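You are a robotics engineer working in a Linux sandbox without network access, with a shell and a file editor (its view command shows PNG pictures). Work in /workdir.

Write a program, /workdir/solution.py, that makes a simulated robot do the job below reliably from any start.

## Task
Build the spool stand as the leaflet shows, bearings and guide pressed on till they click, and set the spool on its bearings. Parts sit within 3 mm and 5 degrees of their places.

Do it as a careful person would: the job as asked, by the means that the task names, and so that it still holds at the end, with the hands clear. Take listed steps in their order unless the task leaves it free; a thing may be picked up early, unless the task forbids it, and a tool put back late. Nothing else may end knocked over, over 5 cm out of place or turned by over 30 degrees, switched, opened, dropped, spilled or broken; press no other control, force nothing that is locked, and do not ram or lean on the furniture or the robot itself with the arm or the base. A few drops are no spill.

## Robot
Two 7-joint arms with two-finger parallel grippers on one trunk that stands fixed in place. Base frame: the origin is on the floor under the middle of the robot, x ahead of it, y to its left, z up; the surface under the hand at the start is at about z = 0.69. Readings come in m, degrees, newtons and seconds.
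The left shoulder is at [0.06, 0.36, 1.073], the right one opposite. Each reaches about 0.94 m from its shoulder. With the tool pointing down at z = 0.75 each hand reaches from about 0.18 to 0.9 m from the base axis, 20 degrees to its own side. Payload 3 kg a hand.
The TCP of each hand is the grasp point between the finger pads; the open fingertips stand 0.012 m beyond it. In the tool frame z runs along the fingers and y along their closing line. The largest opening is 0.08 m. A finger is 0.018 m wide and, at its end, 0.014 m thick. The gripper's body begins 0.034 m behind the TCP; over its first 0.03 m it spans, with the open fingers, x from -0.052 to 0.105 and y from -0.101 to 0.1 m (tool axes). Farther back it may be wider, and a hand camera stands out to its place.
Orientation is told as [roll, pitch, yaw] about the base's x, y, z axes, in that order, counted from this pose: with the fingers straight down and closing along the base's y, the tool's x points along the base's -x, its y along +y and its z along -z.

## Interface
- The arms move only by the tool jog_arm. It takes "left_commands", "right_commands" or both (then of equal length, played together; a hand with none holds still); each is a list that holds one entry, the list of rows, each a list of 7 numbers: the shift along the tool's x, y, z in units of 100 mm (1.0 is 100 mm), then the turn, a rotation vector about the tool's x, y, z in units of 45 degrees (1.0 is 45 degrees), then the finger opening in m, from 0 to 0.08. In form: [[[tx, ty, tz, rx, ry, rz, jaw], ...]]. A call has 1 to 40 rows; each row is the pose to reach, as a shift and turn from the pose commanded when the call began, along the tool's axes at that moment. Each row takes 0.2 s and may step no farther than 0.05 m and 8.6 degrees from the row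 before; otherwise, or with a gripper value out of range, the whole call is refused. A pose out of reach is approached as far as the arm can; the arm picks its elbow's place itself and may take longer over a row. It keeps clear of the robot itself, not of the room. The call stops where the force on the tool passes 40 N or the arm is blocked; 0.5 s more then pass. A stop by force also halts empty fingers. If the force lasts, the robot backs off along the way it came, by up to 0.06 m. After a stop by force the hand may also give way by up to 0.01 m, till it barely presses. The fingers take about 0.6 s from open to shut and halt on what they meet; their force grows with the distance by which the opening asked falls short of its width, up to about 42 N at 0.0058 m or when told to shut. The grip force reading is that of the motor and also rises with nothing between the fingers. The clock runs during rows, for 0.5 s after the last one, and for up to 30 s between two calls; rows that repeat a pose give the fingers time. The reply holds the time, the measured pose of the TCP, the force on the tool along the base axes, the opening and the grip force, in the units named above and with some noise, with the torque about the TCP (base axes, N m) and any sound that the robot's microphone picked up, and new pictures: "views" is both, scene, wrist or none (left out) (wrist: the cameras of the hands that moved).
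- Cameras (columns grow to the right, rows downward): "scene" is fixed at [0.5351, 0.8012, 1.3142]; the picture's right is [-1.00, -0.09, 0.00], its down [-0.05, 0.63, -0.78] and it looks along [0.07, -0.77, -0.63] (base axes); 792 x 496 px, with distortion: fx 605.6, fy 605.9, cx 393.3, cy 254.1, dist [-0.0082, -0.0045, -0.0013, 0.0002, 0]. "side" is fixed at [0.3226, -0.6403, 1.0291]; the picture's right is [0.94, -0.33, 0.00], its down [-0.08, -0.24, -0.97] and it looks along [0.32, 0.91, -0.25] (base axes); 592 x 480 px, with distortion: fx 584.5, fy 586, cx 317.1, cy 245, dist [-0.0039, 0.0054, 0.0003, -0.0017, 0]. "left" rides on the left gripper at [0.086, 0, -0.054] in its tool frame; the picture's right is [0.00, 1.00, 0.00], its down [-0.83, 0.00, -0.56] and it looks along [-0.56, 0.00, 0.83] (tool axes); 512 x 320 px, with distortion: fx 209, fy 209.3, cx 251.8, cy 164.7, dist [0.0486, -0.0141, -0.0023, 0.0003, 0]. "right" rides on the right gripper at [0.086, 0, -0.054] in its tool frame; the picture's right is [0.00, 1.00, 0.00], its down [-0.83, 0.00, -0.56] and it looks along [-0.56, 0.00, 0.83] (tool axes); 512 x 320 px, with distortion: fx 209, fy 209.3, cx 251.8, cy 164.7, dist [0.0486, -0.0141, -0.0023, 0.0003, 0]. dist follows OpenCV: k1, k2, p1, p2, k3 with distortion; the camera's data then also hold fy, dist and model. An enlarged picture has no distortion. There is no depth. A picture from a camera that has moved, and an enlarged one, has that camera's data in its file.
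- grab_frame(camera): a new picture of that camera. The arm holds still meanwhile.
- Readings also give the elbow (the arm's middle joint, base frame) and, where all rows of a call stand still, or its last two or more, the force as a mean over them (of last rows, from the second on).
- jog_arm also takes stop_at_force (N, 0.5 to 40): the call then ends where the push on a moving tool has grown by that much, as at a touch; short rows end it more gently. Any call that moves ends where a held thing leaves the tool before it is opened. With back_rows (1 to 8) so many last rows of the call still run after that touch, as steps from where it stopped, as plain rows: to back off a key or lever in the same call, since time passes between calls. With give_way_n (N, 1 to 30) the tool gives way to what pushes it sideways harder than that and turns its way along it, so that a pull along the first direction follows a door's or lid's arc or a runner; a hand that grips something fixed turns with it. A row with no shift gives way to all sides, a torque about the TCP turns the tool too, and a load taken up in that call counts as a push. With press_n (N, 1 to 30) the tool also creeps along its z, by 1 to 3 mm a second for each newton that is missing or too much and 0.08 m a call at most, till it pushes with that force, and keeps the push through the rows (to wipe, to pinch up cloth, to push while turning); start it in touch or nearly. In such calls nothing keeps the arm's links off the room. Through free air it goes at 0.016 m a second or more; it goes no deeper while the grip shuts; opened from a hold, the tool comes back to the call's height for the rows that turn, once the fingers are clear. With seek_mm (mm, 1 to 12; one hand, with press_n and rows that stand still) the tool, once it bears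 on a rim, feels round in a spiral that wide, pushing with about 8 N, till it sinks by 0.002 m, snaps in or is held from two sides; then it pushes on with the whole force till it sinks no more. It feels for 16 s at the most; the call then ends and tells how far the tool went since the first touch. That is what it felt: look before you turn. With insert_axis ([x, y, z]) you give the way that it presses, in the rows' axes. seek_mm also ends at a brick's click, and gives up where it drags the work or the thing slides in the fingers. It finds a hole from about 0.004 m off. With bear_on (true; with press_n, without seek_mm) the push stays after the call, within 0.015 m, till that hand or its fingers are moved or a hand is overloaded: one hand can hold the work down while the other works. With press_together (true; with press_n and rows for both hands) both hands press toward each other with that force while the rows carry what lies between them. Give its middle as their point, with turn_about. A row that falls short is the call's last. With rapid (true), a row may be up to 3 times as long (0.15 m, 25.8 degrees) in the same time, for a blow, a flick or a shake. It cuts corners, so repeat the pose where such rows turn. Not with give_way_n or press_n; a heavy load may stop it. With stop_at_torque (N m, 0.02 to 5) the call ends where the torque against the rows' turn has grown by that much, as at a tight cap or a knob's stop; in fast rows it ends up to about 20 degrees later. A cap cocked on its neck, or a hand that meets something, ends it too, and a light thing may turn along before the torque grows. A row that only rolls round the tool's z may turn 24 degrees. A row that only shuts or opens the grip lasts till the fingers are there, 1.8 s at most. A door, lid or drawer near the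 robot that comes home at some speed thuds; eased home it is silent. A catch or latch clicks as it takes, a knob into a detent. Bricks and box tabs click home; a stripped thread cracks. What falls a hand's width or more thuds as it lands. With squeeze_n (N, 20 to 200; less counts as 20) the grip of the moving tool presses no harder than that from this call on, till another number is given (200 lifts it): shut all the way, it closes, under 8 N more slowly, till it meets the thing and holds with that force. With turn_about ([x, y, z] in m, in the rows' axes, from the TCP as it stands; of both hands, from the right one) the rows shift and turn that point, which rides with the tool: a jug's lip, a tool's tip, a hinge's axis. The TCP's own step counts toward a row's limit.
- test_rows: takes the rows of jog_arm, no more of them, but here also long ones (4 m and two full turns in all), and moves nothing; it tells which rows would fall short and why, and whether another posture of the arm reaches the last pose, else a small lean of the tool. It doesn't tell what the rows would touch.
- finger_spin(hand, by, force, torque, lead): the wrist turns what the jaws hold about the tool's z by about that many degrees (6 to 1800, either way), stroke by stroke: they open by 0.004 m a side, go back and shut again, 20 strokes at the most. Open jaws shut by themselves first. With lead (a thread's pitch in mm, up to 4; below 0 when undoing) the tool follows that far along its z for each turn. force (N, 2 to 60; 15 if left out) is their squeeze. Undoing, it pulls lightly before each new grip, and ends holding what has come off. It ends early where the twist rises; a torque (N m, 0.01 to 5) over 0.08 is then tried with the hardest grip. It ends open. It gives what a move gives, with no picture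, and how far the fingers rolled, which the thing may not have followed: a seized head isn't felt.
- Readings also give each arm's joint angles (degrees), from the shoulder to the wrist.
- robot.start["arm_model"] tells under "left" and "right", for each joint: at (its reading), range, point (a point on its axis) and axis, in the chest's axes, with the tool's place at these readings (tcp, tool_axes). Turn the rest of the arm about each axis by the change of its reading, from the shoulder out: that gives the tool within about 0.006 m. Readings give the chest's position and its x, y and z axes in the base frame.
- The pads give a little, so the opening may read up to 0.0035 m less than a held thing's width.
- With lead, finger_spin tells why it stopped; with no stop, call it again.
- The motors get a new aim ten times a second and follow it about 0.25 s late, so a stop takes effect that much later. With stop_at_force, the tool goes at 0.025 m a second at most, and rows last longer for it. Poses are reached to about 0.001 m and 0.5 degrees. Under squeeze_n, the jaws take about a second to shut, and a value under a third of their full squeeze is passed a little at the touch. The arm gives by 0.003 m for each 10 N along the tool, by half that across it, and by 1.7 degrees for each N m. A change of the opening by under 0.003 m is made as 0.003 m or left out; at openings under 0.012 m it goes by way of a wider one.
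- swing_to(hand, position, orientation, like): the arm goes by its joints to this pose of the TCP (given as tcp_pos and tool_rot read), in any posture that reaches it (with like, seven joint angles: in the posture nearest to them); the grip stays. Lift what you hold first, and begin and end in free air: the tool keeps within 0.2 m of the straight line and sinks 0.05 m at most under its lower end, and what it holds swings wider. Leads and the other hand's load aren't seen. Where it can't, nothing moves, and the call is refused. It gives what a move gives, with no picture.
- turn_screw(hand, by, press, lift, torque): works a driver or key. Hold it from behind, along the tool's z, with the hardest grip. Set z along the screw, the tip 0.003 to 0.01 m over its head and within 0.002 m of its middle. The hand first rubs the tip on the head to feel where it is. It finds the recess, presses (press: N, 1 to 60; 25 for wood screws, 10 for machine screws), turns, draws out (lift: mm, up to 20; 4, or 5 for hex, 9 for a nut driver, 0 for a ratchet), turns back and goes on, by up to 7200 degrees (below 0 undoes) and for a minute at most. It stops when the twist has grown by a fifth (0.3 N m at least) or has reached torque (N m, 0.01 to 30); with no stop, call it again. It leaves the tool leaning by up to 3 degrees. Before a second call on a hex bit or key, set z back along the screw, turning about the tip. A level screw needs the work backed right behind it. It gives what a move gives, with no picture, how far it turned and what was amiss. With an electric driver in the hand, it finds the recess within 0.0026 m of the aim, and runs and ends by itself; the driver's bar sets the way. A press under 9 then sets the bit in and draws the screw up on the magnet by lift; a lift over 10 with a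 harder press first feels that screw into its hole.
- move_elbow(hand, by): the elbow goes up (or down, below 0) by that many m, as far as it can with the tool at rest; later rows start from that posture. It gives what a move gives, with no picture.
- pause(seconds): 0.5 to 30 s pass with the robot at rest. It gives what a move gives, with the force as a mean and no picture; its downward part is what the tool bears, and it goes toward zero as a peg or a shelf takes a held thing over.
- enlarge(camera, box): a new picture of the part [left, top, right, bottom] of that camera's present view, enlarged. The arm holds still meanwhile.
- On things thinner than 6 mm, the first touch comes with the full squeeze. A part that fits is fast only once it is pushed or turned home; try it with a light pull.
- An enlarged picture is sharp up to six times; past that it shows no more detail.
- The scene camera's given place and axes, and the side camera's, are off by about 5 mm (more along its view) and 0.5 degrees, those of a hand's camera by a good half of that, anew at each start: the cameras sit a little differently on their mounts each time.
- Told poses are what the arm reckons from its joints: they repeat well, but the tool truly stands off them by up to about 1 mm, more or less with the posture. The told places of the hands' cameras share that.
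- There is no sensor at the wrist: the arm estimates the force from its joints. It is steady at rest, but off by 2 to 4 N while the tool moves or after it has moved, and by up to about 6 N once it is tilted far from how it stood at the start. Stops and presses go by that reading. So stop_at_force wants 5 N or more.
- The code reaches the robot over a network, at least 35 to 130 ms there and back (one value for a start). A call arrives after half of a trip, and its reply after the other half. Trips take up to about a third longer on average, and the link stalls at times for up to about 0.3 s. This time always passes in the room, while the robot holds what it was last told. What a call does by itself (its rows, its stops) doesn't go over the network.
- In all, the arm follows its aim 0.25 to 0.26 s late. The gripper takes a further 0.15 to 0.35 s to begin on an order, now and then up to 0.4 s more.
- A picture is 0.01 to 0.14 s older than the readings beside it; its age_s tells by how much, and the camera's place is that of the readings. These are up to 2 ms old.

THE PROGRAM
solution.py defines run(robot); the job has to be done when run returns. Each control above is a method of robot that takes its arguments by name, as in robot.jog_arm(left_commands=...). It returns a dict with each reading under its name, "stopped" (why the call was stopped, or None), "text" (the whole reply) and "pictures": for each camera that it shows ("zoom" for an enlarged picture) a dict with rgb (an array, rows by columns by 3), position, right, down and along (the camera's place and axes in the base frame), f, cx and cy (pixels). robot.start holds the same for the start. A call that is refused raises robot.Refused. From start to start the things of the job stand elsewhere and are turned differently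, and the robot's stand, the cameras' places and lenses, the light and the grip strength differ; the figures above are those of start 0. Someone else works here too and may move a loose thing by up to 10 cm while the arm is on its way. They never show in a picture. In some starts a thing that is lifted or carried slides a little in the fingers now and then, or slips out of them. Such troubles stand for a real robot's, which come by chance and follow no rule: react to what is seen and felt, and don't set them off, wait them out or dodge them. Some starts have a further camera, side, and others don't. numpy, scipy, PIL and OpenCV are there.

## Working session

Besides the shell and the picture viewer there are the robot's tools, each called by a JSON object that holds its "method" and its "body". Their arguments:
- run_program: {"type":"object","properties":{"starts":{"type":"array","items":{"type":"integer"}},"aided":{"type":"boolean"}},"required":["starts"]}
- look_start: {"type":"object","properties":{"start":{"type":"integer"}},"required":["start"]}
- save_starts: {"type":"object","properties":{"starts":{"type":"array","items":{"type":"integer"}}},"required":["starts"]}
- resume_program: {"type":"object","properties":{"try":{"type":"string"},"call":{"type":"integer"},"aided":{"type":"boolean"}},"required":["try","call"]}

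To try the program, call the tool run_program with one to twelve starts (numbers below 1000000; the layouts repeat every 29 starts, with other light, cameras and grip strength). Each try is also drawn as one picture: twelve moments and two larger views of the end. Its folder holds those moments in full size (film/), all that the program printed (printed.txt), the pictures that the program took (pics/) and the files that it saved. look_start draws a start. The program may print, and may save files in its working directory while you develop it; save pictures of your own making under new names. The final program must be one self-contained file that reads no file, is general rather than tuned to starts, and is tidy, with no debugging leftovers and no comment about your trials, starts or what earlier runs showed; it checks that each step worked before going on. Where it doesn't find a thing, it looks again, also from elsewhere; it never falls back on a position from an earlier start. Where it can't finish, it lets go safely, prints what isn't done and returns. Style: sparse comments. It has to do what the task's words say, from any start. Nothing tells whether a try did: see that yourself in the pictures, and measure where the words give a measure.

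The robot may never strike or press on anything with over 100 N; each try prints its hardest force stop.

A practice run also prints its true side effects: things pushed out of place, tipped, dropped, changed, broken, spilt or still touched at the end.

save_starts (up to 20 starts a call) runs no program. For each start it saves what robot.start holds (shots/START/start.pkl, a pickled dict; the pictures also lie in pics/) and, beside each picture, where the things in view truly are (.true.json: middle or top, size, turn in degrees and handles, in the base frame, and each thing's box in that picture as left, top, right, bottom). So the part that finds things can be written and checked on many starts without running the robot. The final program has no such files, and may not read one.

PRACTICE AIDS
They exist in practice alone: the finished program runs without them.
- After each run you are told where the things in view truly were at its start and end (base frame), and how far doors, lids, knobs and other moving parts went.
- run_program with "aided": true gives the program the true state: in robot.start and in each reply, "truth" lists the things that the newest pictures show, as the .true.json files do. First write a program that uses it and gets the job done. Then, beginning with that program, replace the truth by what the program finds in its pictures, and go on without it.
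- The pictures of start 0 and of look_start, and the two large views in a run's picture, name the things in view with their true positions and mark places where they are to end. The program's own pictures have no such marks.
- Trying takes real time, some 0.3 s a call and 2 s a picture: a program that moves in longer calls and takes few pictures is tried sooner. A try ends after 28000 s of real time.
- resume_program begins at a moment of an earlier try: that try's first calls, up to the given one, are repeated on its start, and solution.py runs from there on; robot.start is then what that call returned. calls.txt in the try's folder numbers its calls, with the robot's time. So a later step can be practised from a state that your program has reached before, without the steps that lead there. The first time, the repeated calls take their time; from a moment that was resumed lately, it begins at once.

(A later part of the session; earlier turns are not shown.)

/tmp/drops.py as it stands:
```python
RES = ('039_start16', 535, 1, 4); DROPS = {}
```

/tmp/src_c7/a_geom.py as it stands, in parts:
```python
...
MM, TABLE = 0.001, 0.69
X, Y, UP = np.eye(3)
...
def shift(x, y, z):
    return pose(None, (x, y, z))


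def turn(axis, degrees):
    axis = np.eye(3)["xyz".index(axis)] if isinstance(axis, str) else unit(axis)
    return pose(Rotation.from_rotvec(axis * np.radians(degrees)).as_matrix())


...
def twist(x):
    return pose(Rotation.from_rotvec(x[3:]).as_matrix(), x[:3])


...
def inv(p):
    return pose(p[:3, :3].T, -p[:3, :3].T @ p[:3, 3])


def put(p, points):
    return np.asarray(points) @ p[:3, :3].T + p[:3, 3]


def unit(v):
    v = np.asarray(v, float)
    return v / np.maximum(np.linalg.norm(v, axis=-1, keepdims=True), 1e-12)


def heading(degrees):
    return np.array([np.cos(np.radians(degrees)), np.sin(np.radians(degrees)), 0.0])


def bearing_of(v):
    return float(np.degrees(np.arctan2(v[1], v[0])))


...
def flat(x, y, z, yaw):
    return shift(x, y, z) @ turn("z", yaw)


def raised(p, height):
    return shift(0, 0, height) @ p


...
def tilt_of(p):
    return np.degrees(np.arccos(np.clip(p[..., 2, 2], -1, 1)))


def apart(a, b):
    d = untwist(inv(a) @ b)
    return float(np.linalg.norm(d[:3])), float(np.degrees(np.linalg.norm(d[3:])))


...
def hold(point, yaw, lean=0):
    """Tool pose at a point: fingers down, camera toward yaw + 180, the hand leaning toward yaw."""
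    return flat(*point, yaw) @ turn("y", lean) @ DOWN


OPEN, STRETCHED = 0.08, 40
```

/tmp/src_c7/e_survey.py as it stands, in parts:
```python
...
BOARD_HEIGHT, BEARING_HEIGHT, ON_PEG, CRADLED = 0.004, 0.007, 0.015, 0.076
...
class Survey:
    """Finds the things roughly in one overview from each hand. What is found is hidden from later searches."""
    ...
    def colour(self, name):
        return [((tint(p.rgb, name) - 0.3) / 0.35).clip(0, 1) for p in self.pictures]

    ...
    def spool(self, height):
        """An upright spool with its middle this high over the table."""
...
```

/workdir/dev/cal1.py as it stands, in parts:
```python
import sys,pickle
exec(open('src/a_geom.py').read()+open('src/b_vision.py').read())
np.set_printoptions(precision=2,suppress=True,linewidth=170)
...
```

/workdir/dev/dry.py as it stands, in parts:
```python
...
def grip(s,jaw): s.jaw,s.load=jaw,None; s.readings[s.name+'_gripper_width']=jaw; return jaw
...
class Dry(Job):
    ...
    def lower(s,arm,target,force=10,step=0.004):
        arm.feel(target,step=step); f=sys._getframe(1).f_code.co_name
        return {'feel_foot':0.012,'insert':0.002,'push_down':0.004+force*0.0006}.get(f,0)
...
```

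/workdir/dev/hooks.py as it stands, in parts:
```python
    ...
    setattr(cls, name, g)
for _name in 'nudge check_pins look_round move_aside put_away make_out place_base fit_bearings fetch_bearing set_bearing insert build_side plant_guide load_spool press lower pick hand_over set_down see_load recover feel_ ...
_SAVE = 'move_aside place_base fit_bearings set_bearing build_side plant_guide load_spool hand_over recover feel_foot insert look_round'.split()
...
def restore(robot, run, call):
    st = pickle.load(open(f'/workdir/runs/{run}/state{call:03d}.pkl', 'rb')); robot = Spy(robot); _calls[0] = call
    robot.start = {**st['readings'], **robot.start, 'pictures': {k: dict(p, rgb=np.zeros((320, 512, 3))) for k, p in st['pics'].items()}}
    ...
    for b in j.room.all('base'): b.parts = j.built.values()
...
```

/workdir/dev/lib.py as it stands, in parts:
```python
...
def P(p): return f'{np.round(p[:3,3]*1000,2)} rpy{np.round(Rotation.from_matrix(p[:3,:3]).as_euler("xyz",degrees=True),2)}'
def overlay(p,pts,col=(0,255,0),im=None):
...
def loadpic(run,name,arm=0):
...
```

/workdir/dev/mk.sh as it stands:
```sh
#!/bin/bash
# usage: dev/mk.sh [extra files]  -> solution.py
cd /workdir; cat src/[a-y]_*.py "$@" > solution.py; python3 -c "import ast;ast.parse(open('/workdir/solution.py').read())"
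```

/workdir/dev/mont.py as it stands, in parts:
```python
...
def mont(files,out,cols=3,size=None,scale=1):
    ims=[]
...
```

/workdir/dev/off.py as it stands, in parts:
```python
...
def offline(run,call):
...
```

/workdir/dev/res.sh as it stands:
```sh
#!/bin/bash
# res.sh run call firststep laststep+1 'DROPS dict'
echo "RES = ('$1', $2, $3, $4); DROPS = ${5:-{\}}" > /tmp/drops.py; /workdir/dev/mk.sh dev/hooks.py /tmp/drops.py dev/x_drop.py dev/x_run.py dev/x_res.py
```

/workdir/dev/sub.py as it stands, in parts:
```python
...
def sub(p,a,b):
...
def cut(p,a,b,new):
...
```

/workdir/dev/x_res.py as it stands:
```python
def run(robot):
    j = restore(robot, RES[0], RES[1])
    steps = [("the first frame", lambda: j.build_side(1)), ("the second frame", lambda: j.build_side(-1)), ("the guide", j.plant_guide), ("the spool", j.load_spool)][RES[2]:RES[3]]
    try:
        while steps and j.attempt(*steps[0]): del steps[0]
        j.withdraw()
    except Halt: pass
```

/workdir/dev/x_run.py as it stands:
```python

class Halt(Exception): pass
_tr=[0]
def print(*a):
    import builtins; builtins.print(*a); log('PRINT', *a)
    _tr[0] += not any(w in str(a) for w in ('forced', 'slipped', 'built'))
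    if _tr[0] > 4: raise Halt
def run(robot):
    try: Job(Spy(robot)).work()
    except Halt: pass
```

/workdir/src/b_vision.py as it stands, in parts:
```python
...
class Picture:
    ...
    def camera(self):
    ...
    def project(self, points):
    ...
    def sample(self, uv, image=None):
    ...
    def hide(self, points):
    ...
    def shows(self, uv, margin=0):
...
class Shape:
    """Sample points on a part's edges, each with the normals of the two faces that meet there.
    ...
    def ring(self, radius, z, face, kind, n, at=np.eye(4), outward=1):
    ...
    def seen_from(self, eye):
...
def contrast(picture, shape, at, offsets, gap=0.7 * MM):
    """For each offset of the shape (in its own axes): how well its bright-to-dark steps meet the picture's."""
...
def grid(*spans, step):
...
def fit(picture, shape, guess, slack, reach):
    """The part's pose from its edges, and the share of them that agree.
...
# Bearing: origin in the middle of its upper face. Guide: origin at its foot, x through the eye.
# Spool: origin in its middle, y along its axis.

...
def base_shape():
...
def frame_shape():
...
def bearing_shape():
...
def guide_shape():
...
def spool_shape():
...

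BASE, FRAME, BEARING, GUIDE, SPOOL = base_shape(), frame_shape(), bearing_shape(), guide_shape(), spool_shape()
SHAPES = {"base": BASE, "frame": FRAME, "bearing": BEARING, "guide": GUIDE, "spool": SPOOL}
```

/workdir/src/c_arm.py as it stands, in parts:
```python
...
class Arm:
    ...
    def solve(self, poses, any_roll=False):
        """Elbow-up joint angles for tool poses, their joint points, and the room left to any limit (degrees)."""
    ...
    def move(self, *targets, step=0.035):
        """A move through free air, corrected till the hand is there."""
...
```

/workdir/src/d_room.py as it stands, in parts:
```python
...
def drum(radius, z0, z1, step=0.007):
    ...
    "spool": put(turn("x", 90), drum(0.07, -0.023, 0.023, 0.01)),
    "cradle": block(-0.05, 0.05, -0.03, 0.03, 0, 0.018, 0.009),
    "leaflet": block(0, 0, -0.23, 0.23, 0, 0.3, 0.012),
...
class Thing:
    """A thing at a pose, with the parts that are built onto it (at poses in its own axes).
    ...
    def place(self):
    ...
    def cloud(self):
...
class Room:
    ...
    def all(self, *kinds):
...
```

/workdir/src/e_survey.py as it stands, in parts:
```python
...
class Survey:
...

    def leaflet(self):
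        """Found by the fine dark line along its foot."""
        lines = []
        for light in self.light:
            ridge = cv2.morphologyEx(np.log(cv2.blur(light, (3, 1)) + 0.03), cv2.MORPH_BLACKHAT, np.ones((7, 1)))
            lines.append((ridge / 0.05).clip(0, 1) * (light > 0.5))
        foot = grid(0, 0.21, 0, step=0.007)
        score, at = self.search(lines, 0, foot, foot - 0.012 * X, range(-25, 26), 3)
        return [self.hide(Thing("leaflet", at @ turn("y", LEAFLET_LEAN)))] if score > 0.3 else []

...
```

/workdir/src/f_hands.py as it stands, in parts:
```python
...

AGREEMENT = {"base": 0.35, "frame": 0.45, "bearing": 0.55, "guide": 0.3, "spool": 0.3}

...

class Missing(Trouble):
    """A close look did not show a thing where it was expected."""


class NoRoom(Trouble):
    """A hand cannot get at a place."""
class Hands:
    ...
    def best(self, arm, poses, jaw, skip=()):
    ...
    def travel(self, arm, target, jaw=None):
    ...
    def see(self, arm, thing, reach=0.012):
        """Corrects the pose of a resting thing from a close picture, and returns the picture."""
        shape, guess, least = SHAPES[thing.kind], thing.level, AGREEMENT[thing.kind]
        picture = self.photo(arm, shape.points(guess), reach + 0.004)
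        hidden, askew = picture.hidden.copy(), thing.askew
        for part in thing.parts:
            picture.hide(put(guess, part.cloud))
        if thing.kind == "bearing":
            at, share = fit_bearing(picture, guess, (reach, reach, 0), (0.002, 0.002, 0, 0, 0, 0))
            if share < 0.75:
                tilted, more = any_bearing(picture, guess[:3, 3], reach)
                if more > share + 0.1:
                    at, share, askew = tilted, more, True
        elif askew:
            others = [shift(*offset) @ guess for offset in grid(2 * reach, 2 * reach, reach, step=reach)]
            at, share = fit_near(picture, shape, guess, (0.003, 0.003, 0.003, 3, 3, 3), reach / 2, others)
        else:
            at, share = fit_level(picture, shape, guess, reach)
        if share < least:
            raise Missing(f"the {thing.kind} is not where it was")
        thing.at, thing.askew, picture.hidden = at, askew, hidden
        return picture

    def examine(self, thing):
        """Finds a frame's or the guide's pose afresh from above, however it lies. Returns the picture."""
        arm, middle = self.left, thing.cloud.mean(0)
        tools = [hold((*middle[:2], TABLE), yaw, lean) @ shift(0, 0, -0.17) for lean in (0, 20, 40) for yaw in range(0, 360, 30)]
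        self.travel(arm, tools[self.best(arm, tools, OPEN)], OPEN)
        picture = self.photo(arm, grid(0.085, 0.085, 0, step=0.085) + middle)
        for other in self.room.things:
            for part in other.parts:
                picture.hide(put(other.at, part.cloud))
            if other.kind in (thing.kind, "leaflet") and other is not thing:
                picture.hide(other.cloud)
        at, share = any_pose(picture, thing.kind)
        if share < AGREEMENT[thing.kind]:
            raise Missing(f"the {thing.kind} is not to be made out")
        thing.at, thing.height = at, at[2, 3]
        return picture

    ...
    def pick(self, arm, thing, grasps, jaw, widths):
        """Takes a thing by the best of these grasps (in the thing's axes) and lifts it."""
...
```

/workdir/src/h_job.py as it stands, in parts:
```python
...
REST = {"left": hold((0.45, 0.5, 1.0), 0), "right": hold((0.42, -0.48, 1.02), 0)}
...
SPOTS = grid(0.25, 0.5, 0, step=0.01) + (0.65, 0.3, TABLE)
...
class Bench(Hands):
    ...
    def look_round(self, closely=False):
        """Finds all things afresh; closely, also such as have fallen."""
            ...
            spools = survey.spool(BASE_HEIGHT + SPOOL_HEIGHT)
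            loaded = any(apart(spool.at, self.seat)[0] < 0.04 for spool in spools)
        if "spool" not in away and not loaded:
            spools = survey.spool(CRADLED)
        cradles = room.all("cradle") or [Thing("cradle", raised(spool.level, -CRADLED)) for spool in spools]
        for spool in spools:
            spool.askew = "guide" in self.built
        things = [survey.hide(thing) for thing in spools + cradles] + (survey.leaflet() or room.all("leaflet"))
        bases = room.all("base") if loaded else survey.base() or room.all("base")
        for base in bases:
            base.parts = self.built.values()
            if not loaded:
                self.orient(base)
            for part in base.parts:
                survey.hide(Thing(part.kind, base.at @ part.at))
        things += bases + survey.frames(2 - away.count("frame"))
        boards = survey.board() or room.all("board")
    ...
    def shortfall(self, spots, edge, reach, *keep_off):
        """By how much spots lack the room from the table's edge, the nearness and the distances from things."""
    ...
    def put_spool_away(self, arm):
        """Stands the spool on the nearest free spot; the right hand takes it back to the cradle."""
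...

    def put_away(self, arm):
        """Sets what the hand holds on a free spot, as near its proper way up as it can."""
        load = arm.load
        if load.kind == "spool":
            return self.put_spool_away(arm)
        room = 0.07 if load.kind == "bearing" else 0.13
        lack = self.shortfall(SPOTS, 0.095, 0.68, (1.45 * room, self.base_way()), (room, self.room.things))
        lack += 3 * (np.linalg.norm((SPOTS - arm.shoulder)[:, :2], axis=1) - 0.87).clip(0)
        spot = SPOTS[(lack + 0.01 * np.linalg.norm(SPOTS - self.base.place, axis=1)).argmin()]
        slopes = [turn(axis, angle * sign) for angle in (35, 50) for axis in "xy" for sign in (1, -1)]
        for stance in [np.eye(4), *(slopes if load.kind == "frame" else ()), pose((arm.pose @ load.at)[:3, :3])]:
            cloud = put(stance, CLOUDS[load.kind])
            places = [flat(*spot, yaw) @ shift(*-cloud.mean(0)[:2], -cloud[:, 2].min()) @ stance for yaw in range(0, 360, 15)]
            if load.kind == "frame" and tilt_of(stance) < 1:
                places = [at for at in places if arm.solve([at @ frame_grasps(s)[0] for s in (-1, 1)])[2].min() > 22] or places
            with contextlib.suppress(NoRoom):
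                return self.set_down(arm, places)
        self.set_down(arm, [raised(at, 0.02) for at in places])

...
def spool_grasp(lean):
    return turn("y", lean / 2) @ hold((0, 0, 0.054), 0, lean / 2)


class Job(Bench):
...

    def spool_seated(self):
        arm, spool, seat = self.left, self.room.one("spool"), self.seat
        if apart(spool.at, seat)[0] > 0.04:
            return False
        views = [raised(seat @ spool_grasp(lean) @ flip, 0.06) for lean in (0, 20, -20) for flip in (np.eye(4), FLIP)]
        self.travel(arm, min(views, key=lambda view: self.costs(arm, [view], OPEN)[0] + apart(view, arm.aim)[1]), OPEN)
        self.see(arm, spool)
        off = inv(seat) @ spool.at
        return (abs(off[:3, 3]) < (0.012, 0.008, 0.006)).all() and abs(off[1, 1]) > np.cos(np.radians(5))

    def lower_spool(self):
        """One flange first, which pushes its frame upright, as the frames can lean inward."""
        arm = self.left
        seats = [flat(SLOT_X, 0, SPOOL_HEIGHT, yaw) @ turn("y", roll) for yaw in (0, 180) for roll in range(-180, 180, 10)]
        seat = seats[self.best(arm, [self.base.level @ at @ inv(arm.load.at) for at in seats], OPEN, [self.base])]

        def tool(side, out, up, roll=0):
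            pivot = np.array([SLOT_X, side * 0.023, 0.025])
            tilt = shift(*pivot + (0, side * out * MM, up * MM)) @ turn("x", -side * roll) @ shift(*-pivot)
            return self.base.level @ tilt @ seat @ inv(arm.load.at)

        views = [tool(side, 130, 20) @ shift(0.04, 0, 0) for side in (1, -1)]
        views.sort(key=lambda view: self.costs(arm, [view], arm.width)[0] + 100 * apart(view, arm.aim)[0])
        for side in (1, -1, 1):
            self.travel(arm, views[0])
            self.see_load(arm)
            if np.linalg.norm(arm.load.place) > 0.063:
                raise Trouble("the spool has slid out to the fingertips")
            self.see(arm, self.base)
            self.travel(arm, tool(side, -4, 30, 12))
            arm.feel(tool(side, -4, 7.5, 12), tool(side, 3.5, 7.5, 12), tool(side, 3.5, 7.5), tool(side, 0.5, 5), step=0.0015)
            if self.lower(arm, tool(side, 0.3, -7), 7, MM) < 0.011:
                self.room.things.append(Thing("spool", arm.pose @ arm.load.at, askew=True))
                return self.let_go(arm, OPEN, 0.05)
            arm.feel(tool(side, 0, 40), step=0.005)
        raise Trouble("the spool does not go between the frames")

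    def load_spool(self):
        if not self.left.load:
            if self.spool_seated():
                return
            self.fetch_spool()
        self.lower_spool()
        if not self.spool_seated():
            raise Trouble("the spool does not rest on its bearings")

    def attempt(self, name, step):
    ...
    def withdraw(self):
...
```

```bash
cd /workdir/dev; cat sub.py; cat > e1.py <<'E'
from sub import *
sub('b_vision', '''BASE, FRAME, BEARING, GUIDE, SPOOL = base_shape(), frame_shape(), bearing_shape(), guide_shape(), spool_shape()
SHAPES = {"base": BASE, "frame": FRAME, "bearing": BEARING, "guide": GUIDE, "spool": SPOOL}''',
'''def flange_shape():
    shape = Shape()
    shape.ring(0.07, 0.023, 1, Shape.OUTLINE, 72)
    shape.ring(0.07, 0.02, -1, Shape.OUTLINE, 72)
    shape.ring(0.0255, 0.023, 1, Shape.STEP, 36, outward=-1)
    return shape


BASE, FRAME, BEARING, GUIDE, FLANGE = base_shape(), frame_shape(), bearing_shape(), guide_shape(), flange_shape()
SHAPES = {"base": BASE, "frame": FRAME, "bearing": BEARING, "guide": GUIDE, "spool": spool_shape(), "toppled spool": FLANGE}''')
sub('b_vision', '# Spool: origin in its middle, y along its axis.', '# Spool: origin in its middle, y along its axis; z along it once it has toppled.')
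sub('d_room', '''    "cradle":''', '''    "toppled spool": drum(0.07, -0.023, 0.023, 0.01),
    "cradle":''')
sub('e_survey', '''    def leaflet(self):''', '''    def toppled_spool(self):
        """A lying spool shows only an arc of its winding, on the side toward a camera."""
        arcs = []
        for picture, purple in zip(self.pictures, self.colour("purple")):
            uv = picture.project(self.area + UP * 0.023)
            arcs.append((self.area[picture.shows(uv) & (picture.sample(uv, purple) > 0.5)], picture.camera[:3, 3]))
        arc, eye = max(arcs, key=lambda found: len(found[0]))
        if len(arc) < 5:
            return []
        near = np.median(arc, 0) + UP * 0.023
        return [self.hide(Thing("toppled spool", shift(*near + 0.055 * heading(bearing_of(near - eye))), askew=True))]

    def leaflet(self):''')
sub('f_hands', '"spool": 0.3}', '"spool": 0.3, "toppled spool": 0.55}')
sub('f_hands', '''class Missing(Trouble):''', '''def fit_flange(picture, guess, reach):
    """Like fit, for a toppled spool: its dark hub is sought first, then its height and tilt."""
    offsets = grid(reach, reach, 0, step=0.002)
    hub = put(guess, offsets[contrast(picture, FLANGE, guess, offsets, 0.003).argmax()] + UP * 0.023)
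    view = unit(hub - picture.camera[:3, 3])
    guesses = [twist(np.r_[hub - view * nearer, np.radians(tilt)]) @ shift(0, 0, -0.023)
               for nearer in (0, 0.02, 0.04) for tilt in grid(40, 40, 0, step=20)]
    return max((fit(picture, FLANGE, at, (0.008, 0.008, 0.008, 10, 10, 0), 0.01) for at in [guess, *guesses]), key=lambda f: f[1])


class Missing(Trouble):''')
sub('f_hands', '''        elif askew:
            others''', '''        elif shape is FLANGE:
            at, share = fit_flange(picture, guess, reach)
        elif askew:
            others''')
sub('f_hands', '''    def examine(self, thing):
        """Finds a frame's or the guide's pose afresh from above, however it lies. Returns the picture."""
        arm, middle = self.left, thing.cloud.mean(0)
        tools = [hold((*middle[:2], TABLE), yaw, lean) @ shift(0, 0, -0.17) for lean in (0, 20, 40) for yaw in range(0, 360, 30)]
        self.travel(arm, tools[self.best(arm, tools, OPEN)], OPEN)
''', '''    def look_down(self, arm, point, far):
        tools = [hold((*point[:2], TABLE), yaw, lean) @ shift(0, 0, -far) for lean in (0, 20, 40) for yaw in range(0, 360, 30)]
        self.travel(arm, tools[self.best(arm, tools, OPEN)], OPEN)

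    def examine(self, thing):
        """Finds a frame's or the guide's pose afresh from above, however it lies. Returns the picture."""
        arm, middle = self.left, thing.cloud.mean(0)
        self.look_down(arm, middle, 0.17)
''')
sub('h_job', '''        bases = room.all("base") if loaded''', '''        if "guide" in self.built and not spools:
            things += survey.toppled_spool()
        bases = room.all("base") if loaded''')
sub('h_job', '''    def put_away(self, arm):''', '''    def stand_spool(self, arm):
        """Stands a spool that is held by its wall on its rim, and draws the finger out of its hub."""
        spots = SPOTS[(np.round(SPOTS[:, :2] / 0.01) % 5 == 0).all(1)]
        spots = spots[np.argsort(self.shortfall(spots, 0.11, 0.66, (0.12, self.room.things)), kind="stable")[:14]]
        level = turn("y", -90) @ turn("z", -bearing_of(inv(arm.load.at)[:3, 3]))
        places = [flat(*spot + UP * 0.07, yaw) @ level for spot in spots for yaw in range(0, 360, 30)]
        tools = [at @ inv(arm.load.at) for at in places]
        costs = sum(self.costs(arm, [raised(tool, 0.008) @ shift(0, 0, -back) for tool in tools], OPEN) for back in (0, 0.07))
        if np.isinf(costs.min()):
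            raise NoRoom("there is no room to stand the spool up")
        k = (costs + [100 * apart(tool, arm.aim)[0] for tool in tools]).argmin()
        self.travel(arm, raised(tools[k], 0.02))
        self.lower(arm, raised(tools[k], -0.012), 6, 0.0015)
        self.room.things.append(Thing("spool", places[k] @ turn("z", bearing_of(inv(arm.load.at)[:3, 3])) @ turn("x", 90) @ turn("y", 90), True))
        arm.grip(0.07)
        arm.move(arm.aim @ shift(0, 0, -0.07), step=0.01)

    def put_away(self, arm):''')
sub('h_job', '''            return self.put_spool_away(arm)
        room''', '''            return self.put_spool_away(arm)
        if load.kind == "toppled spool":
            return self.stand_spool(arm)
        room''')
sub('h_job', '''    def spool_seated(self):''', '''    def raise_spool(self, spool):
        """Takes a toppled spool by the wall between its hub and its rim."""
        grasps = [turn("z", a) @ hold((0, 0.048, 0.006), yaw) for a in range(0, 360, 20) for yaw in (0, 180)]
        arm = self.left if np.linalg.norm((spool.place - self.left.shoulder)[:2]) < 0.7 or spool.place[1] > 0.1 else self.right
        other = self.right if arm is self.left else self.left
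        self.travel(other, REST[other.name])
        self.look_down(arm, spool.place, 0.21)
        self.see(arm, spool, 0.07)
        self.pick(arm, spool, grasps, 0.07, (0.034, 0.047))
        self.stand_spool(arm)
        self.travel(self.right, REST["right"])

    def spool_seated(self):''')
sub('h_job', '''        if not self.left.load:
            if self.spool_seated():''', '''        for spool in self.room.all("toppled spool"):
            self.raise_spool(spool)
        if not self.left.load:
            if self.spool_seated():''')
sub('h_job', 'hold((0, 0, 0.054), 0, lean / 2)', 'hold((0, 0, 0.047), 0, lean / 2)')
sub('h_job', '7, MM) < 0.011:', '7, MM) < 0.0145:')
E
python3 e1.py; grep -n "SPOOL\b" ../src/*.py | head
cat > t_top.py <<'E'
from lib import *
import time
run='053_start56'
for a,b in ((333,334),(343,344),(353,354),(363,364),(375,376)):
    s=Survey([loadpic(run,f'{a}_zoom',0),loadpic(run,f'{b}_zoom',1)])
    se=s.search
    def search(*a,**k):
        r=se(*a,**k); print('score',round(r[0],2),end=' '); return r
    s.search=search
    s.spool(CRADLED); print([t.place for t in s.toppled_spool()])
E
python3 t_top.py; ls ../runs/054_start56/pics
```

```text
def _p(p): return '/workdir/src/'+p+('' if p.endswith('.py') else '.py')
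def sub(p,a,b):
    p=_p(p); s=open(p).read(); assert a in s,(p,a); open(p,'w').write(s.replace(a,b))
def cut(p,a,b,new):
    p=_p(p); s=open(p).read(); i=s.index(a); j=s.index(b,i) if b else len(s); open(p,'w').write(s[:i]+new+s[j:])
score 0.18 [array([ 0.75, -0.07,  0.71])]
score 0.21 [array([ 0.71, -0.05,  0.71])]
score 0.19 [array([ 0.7 , -0.04,  0.71])]
score 0.22 [array([ 0.71, -0.06,  0.71])]
score 0.18 [array([ 0.74, -0.06,  0.71])]
340_zoom.json
340_zoom.png
343_zoom.json
343_zoom.png
347_zoom.json
347_zoom.png
352_zoom.json
352_zoom.png
355_zoom.json
355_zoom.png
357_zoom.json
357_zoom.png
358_scene.json
358_scene.png
```

```bash
cd /workdir/dev; cp ../runs/053_start56/state292.pkl ../runs/054_start56/; cat > t_top.py <<'E'
from lib import *
import time
run='053_start56'; fs=[]
s=Survey([loadpic(run,f'333_zoom',0),loadpic(run,f'334_zoom',1)])
for k,(p,pu) in enumerate(zip(s.pictures,s.colour('purple'))):
    uv=p.project(s.area+UP*.023); a=s.area[p.shows(uv)&(p.sample(uv,pu)>.5)]; print(len(a),np.median(a,0)*1000)
    cv2.imwrite(f'/tmp/s{k}.png',overlay(p,a+UP*.023)); fs.append(f'/tmp/s{k}.png')
for n in (340,343,347,355):
    p=loadpic('054_start56',f'{n}_zoom',1); t=time.time()
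    at,share=fit_flange(p,shift(.74,-.06,.713),.07); print(P(at),round(share,2),round(tilt_of(at),1),round(time.time()-t,1))
    cv2.imwrite(f'/tmp/f{n}.png',overlay(p,put(at,FLANGE.seen_from(put(inv(at),p.camera[:3,3]))[0]))); fs.append(f'/tmp/f{n}.png')
os.system('python3 mont.py /tmp/m.png 3 1 '+' '.join(fs))
E
python3 t_top.py
```

```text
195 [660.  -4. 690.]
257 [700. -88. 690.]
[702.85 -45.67 721.87] rpy[-1.41  7.28 -1.91] 1.0 7.4 1.8
[703.27 -45.72 722.23] rpy[-1.16  7.15  0.13] 0.9 7.2 2.2
[ 695.44 -112.88  727.12] rpy[-5.75 24.69 -0.25] 0.36 25.3 1.3
[704.09 -42.1  722.42] rpy[-1.35  7.13 -0.32] 0.8 7.3 1.3
```

View /tmp/m.png

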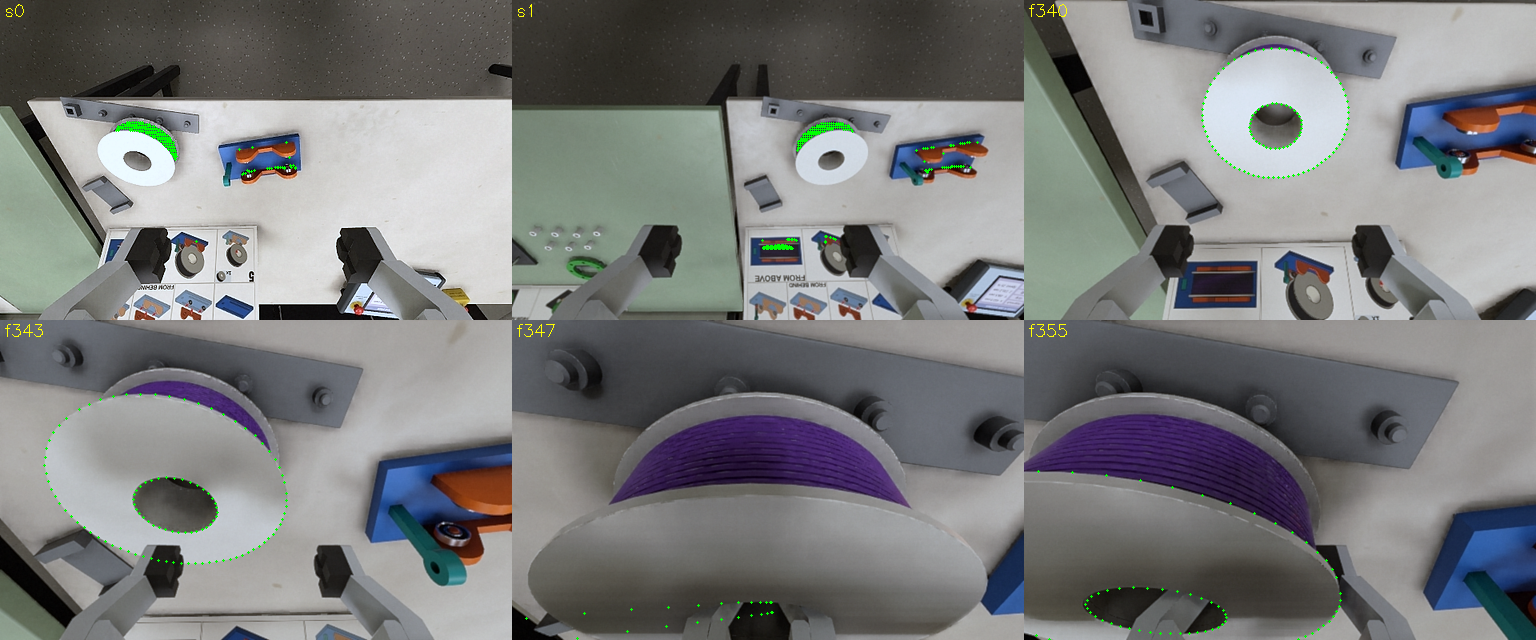

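```bash
cd /workdir/dev; cat > e1.py <<'E'
from sub import *
sub('e_survey', '(picture.sample(uv, purple) > 0.5)], picture.camera', '(picture.sample(uv, cv2.erode(purple, None)) > 0.4)], picture.camera')
cut('h_job', '    def stand_spool(self, arm):', '    def put_away(self, arm):', '''    def stand_spool(self, arm):
        """Stands a spool that is held by its wall on its rim, and draws the finger out of its hub."""
        spots = SPOTS[(np.round(SPOTS[:, :2] / 0.01) % 5 == 0).all(1)]
        spots = spots[np.argsort(self.shortfall(spots, 0.11, 0.66, (0.12, self.room.things)))[:14]]
        places = [flat(*spot + UP * 0.07, yaw) for spot in spots for yaw in range(0, 360, 30)]
        grasp = inv(arm.load.at)
        tools = [at @ turn("z", 90) @ turn("y", -90) @ turn("z", -bearing_of(grasp[:3, 3])) @ grasp for at in places]
        costs = sum(self.costs(arm, [raised(tool, 0.008) @ shift(0, 0, -back) for tool in tools], OPEN) for back in (0, 0.07))
        if np.isinf(costs.min()):
            raise NoRoom("there is no room to stand the spool up")
        k = (costs + [100 * apart(tool, arm.aim)[0] for tool in tools]).argmin()
        self.travel(arm, raised(tools[k], 0.02))
        self.lower(arm, raised(tools[k], -0.012), 6, 0.0015)
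        self.room.things.append(Thing("spool", places[k], askew=True))
        arm.grip(0.07)
        arm.move(arm.aim @ shift(0, 0, -0.07), step=0.01)

''')
E
python3 e1.py; sed -i 's/nudge check_pins/raise_spool stand_spool nudge check_pins/' hooks.py; cat > t_top.py <<'E'
from off import *
import time
j=offline('053_start56',292)
for arm in j.arms:
  for yaw in (0,180):
    arm.load=Thing('toppled spool',inv(hold((0,.048,.006),yaw)))
    def travel(a,t,jaw=None): print(a.name,P(t),a.solve(t)[0].round(),a.solve(t)[2].round()); raise Trouble
    j.travel=travel; t=time.time()
    try: j.stand_spool(arm)
    except Trouble as e: print(repr(e), round(time.time()-t,1))
E
python3 t_top.py; ./res.sh 053_start56 279 3 4; cat x_res.py >/dev/null; grep -n "recover\|load_spool" ../runs/053_start56/log.txt | head -5; sed -n '279,295p' ../runs/053_start56/calls.txt | cut -c1-100
```

```text
left [694.8 353.  828. ] rpy[90.  0. 60.] [[-10.  40.   0. 123. 138.  78. 101.]] [18.]
Trouble() 0.5
left [700. 356. 828.] rpy[-90.   0. 180.] [[-19.  62.   0.  79.  75. 102. -53.]] [37.]
Trouble() 0.3
NoRoom('there is no room to stand the spool up') 0.1
NoRoom('there is no room to stand the spool up') 0.1
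460:[267] >> load_spool
480:[279] !! load_spool the spool slipped out of the right hand
482:[279] >> recover False
500:[292] >> load_spool
503:[292] !! load_spool no spool is in sight
279 645.4 s jog_arm
280 646.6 s move_elbow
281 648.2 s jog_arm
282 650.0 s jog_arm
283 650.9 s move_elbow
284 657.8 s jog_arm
285 658.8 s jog_arm
286 664.8 s jog_arm
287 665.9 s jog_arm
288 671.9 s jog_arm
289 672.0 s enlarge
290 672.1 s enlarge
291 673.2 s enlarge
292 679.8 s jog_arm
293 680.7 s move_elbow
294 681.6 s move_elbow
295 683.2 s jog_arm
```

```bash
cd /workdir/dev; cat > e1.py <<'E'
from sub import *
cut('h_job', '        spots = SPOTS[(np.round(SPOTS[:, :2] / 0.01) % 5', '        grasp = inv(arm.load.at)', '''        spots = SPOTS[(np.round(SPOTS[:, :2] / 0.01) % 4 == 0).all(1)]
        lack = self.shortfall(spots, 0.11, 0.9, (0.11, self.room.things)) + 0.1 * np.linalg.norm(spots - arm.aim[:3, 3], axis=1)
        places = [flat(*spot + UP * 0.07, yaw) for spot in spots[np.argsort(lack)[:40]] for yaw in range(0, 360, 30)]
''')
sub('h_job', '''        k = (costs + [100 * apart(tool, arm.aim)[0] for tool in tools]).argmin()
''', '''        k = (costs + 1000 * np.repeat(np.sort(lack)[:40], 12)).argmin()
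''')
E
python3 e1.py; python3 t_top.py; cat > x_top.py <<'E'
def run(robot):
    j = restore(robot, RES[0], RES[1])
    try:
        j.look_round(); j.attempt('the spool', j.load_spool); j.withdraw()
    except Halt: pass
E
echo "RES = ('053_start56', 292); DROPS = {}" > /tmp/drops.py; ./mk.sh dev/hooks.py /tmp/drops.py dev/x_drop.py dev/x_run.py dev/x_top.py
```

```text
left [714.8 397.  828. ] rpy[ 90.   0. 120.] [[   6.   42.    0.  120. -142.   75.   79.]] [22.]
Trouble() 0.6
left [717.  405.2 828. ] rpy[ -90.    0. -150.] [[-21.  52.  -0.  99.  97.  86. -62.]] [47.]
Trouble() 0.6
right [797.  -45.2 828. ] rpy[ 90.   0. 150.] [[ 15.  60.  -0.  82. 128.  64. -61.]] [36.]
Trouble() 0.5
right [834.   0. 828.] rpy[-90.   0. -90.] [[  30.   67.    0.   68. -141.   52.   64.]] [23.]
Trouble() 0.5
```

{"method": "resume_program", "body": {"try": "053_start56", "call": 292, "aided": true}}

```text
start 56: the program ran to its end; ended at 814 s after 44 calls; force stops 0; side effects: none; picture: runs/055_start56/film.png
truly, at the start (base frame, m): stand base middle [0.79, 0.11, 0.698], turned -79.0 degrees; side frame middle [0.684, 0.156, 0.699], turned -91.0 degrees; side frame middle [0.706, 0.312, 0.699], turned -8.0 degrees; sample spool middle [0.84, -0.177, 0.766], turned 25.0 degrees; ball bearing middle [0.682, 0.016, 0.705], turned -93.0 degrees; ball bearing middle [0.678, -0.037, 0.705], turned -93.0 degrees; ball bearing middle [0.675, -0.09, 0.705], turned -93.0 degrees; ball bearing middle [0.672, -0.143, 0.705], turned -93.0 degrees; filament guide middle [0.669, -0.196, 0.733], turned -93.0 degrees; peg board middle [0.675, -0.09, 0.699], turned -93.0 degrees; spool cradle middle [0.84, -0.177, 0.698], turned 25.0 degrees
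truly, at the end (base frame, m): stand base middle [0.729, 0.198, 0.698], turned -81.0 degrees; side frame middle [0.703, 0.206, 0.721], turned 99.0 degrees; side frame middle [0.75, 0.214, 0.721], turned -81.0 degrees; sample spool middle [0.728, 0.21, 0.793], turned 98.0 degrees; ball bearing middle [0.739, 0.255, 0.724], turned -81.0 degrees; ball bearing middle [0.753, 0.172, 0.724], turned -81.0 degrees; ball bearing middle [0.7, 0.249, 0.724], turned 99.0 degrees; filament guide middle [0.74, 0.129, 0.735], turned -82.0 degrees
```

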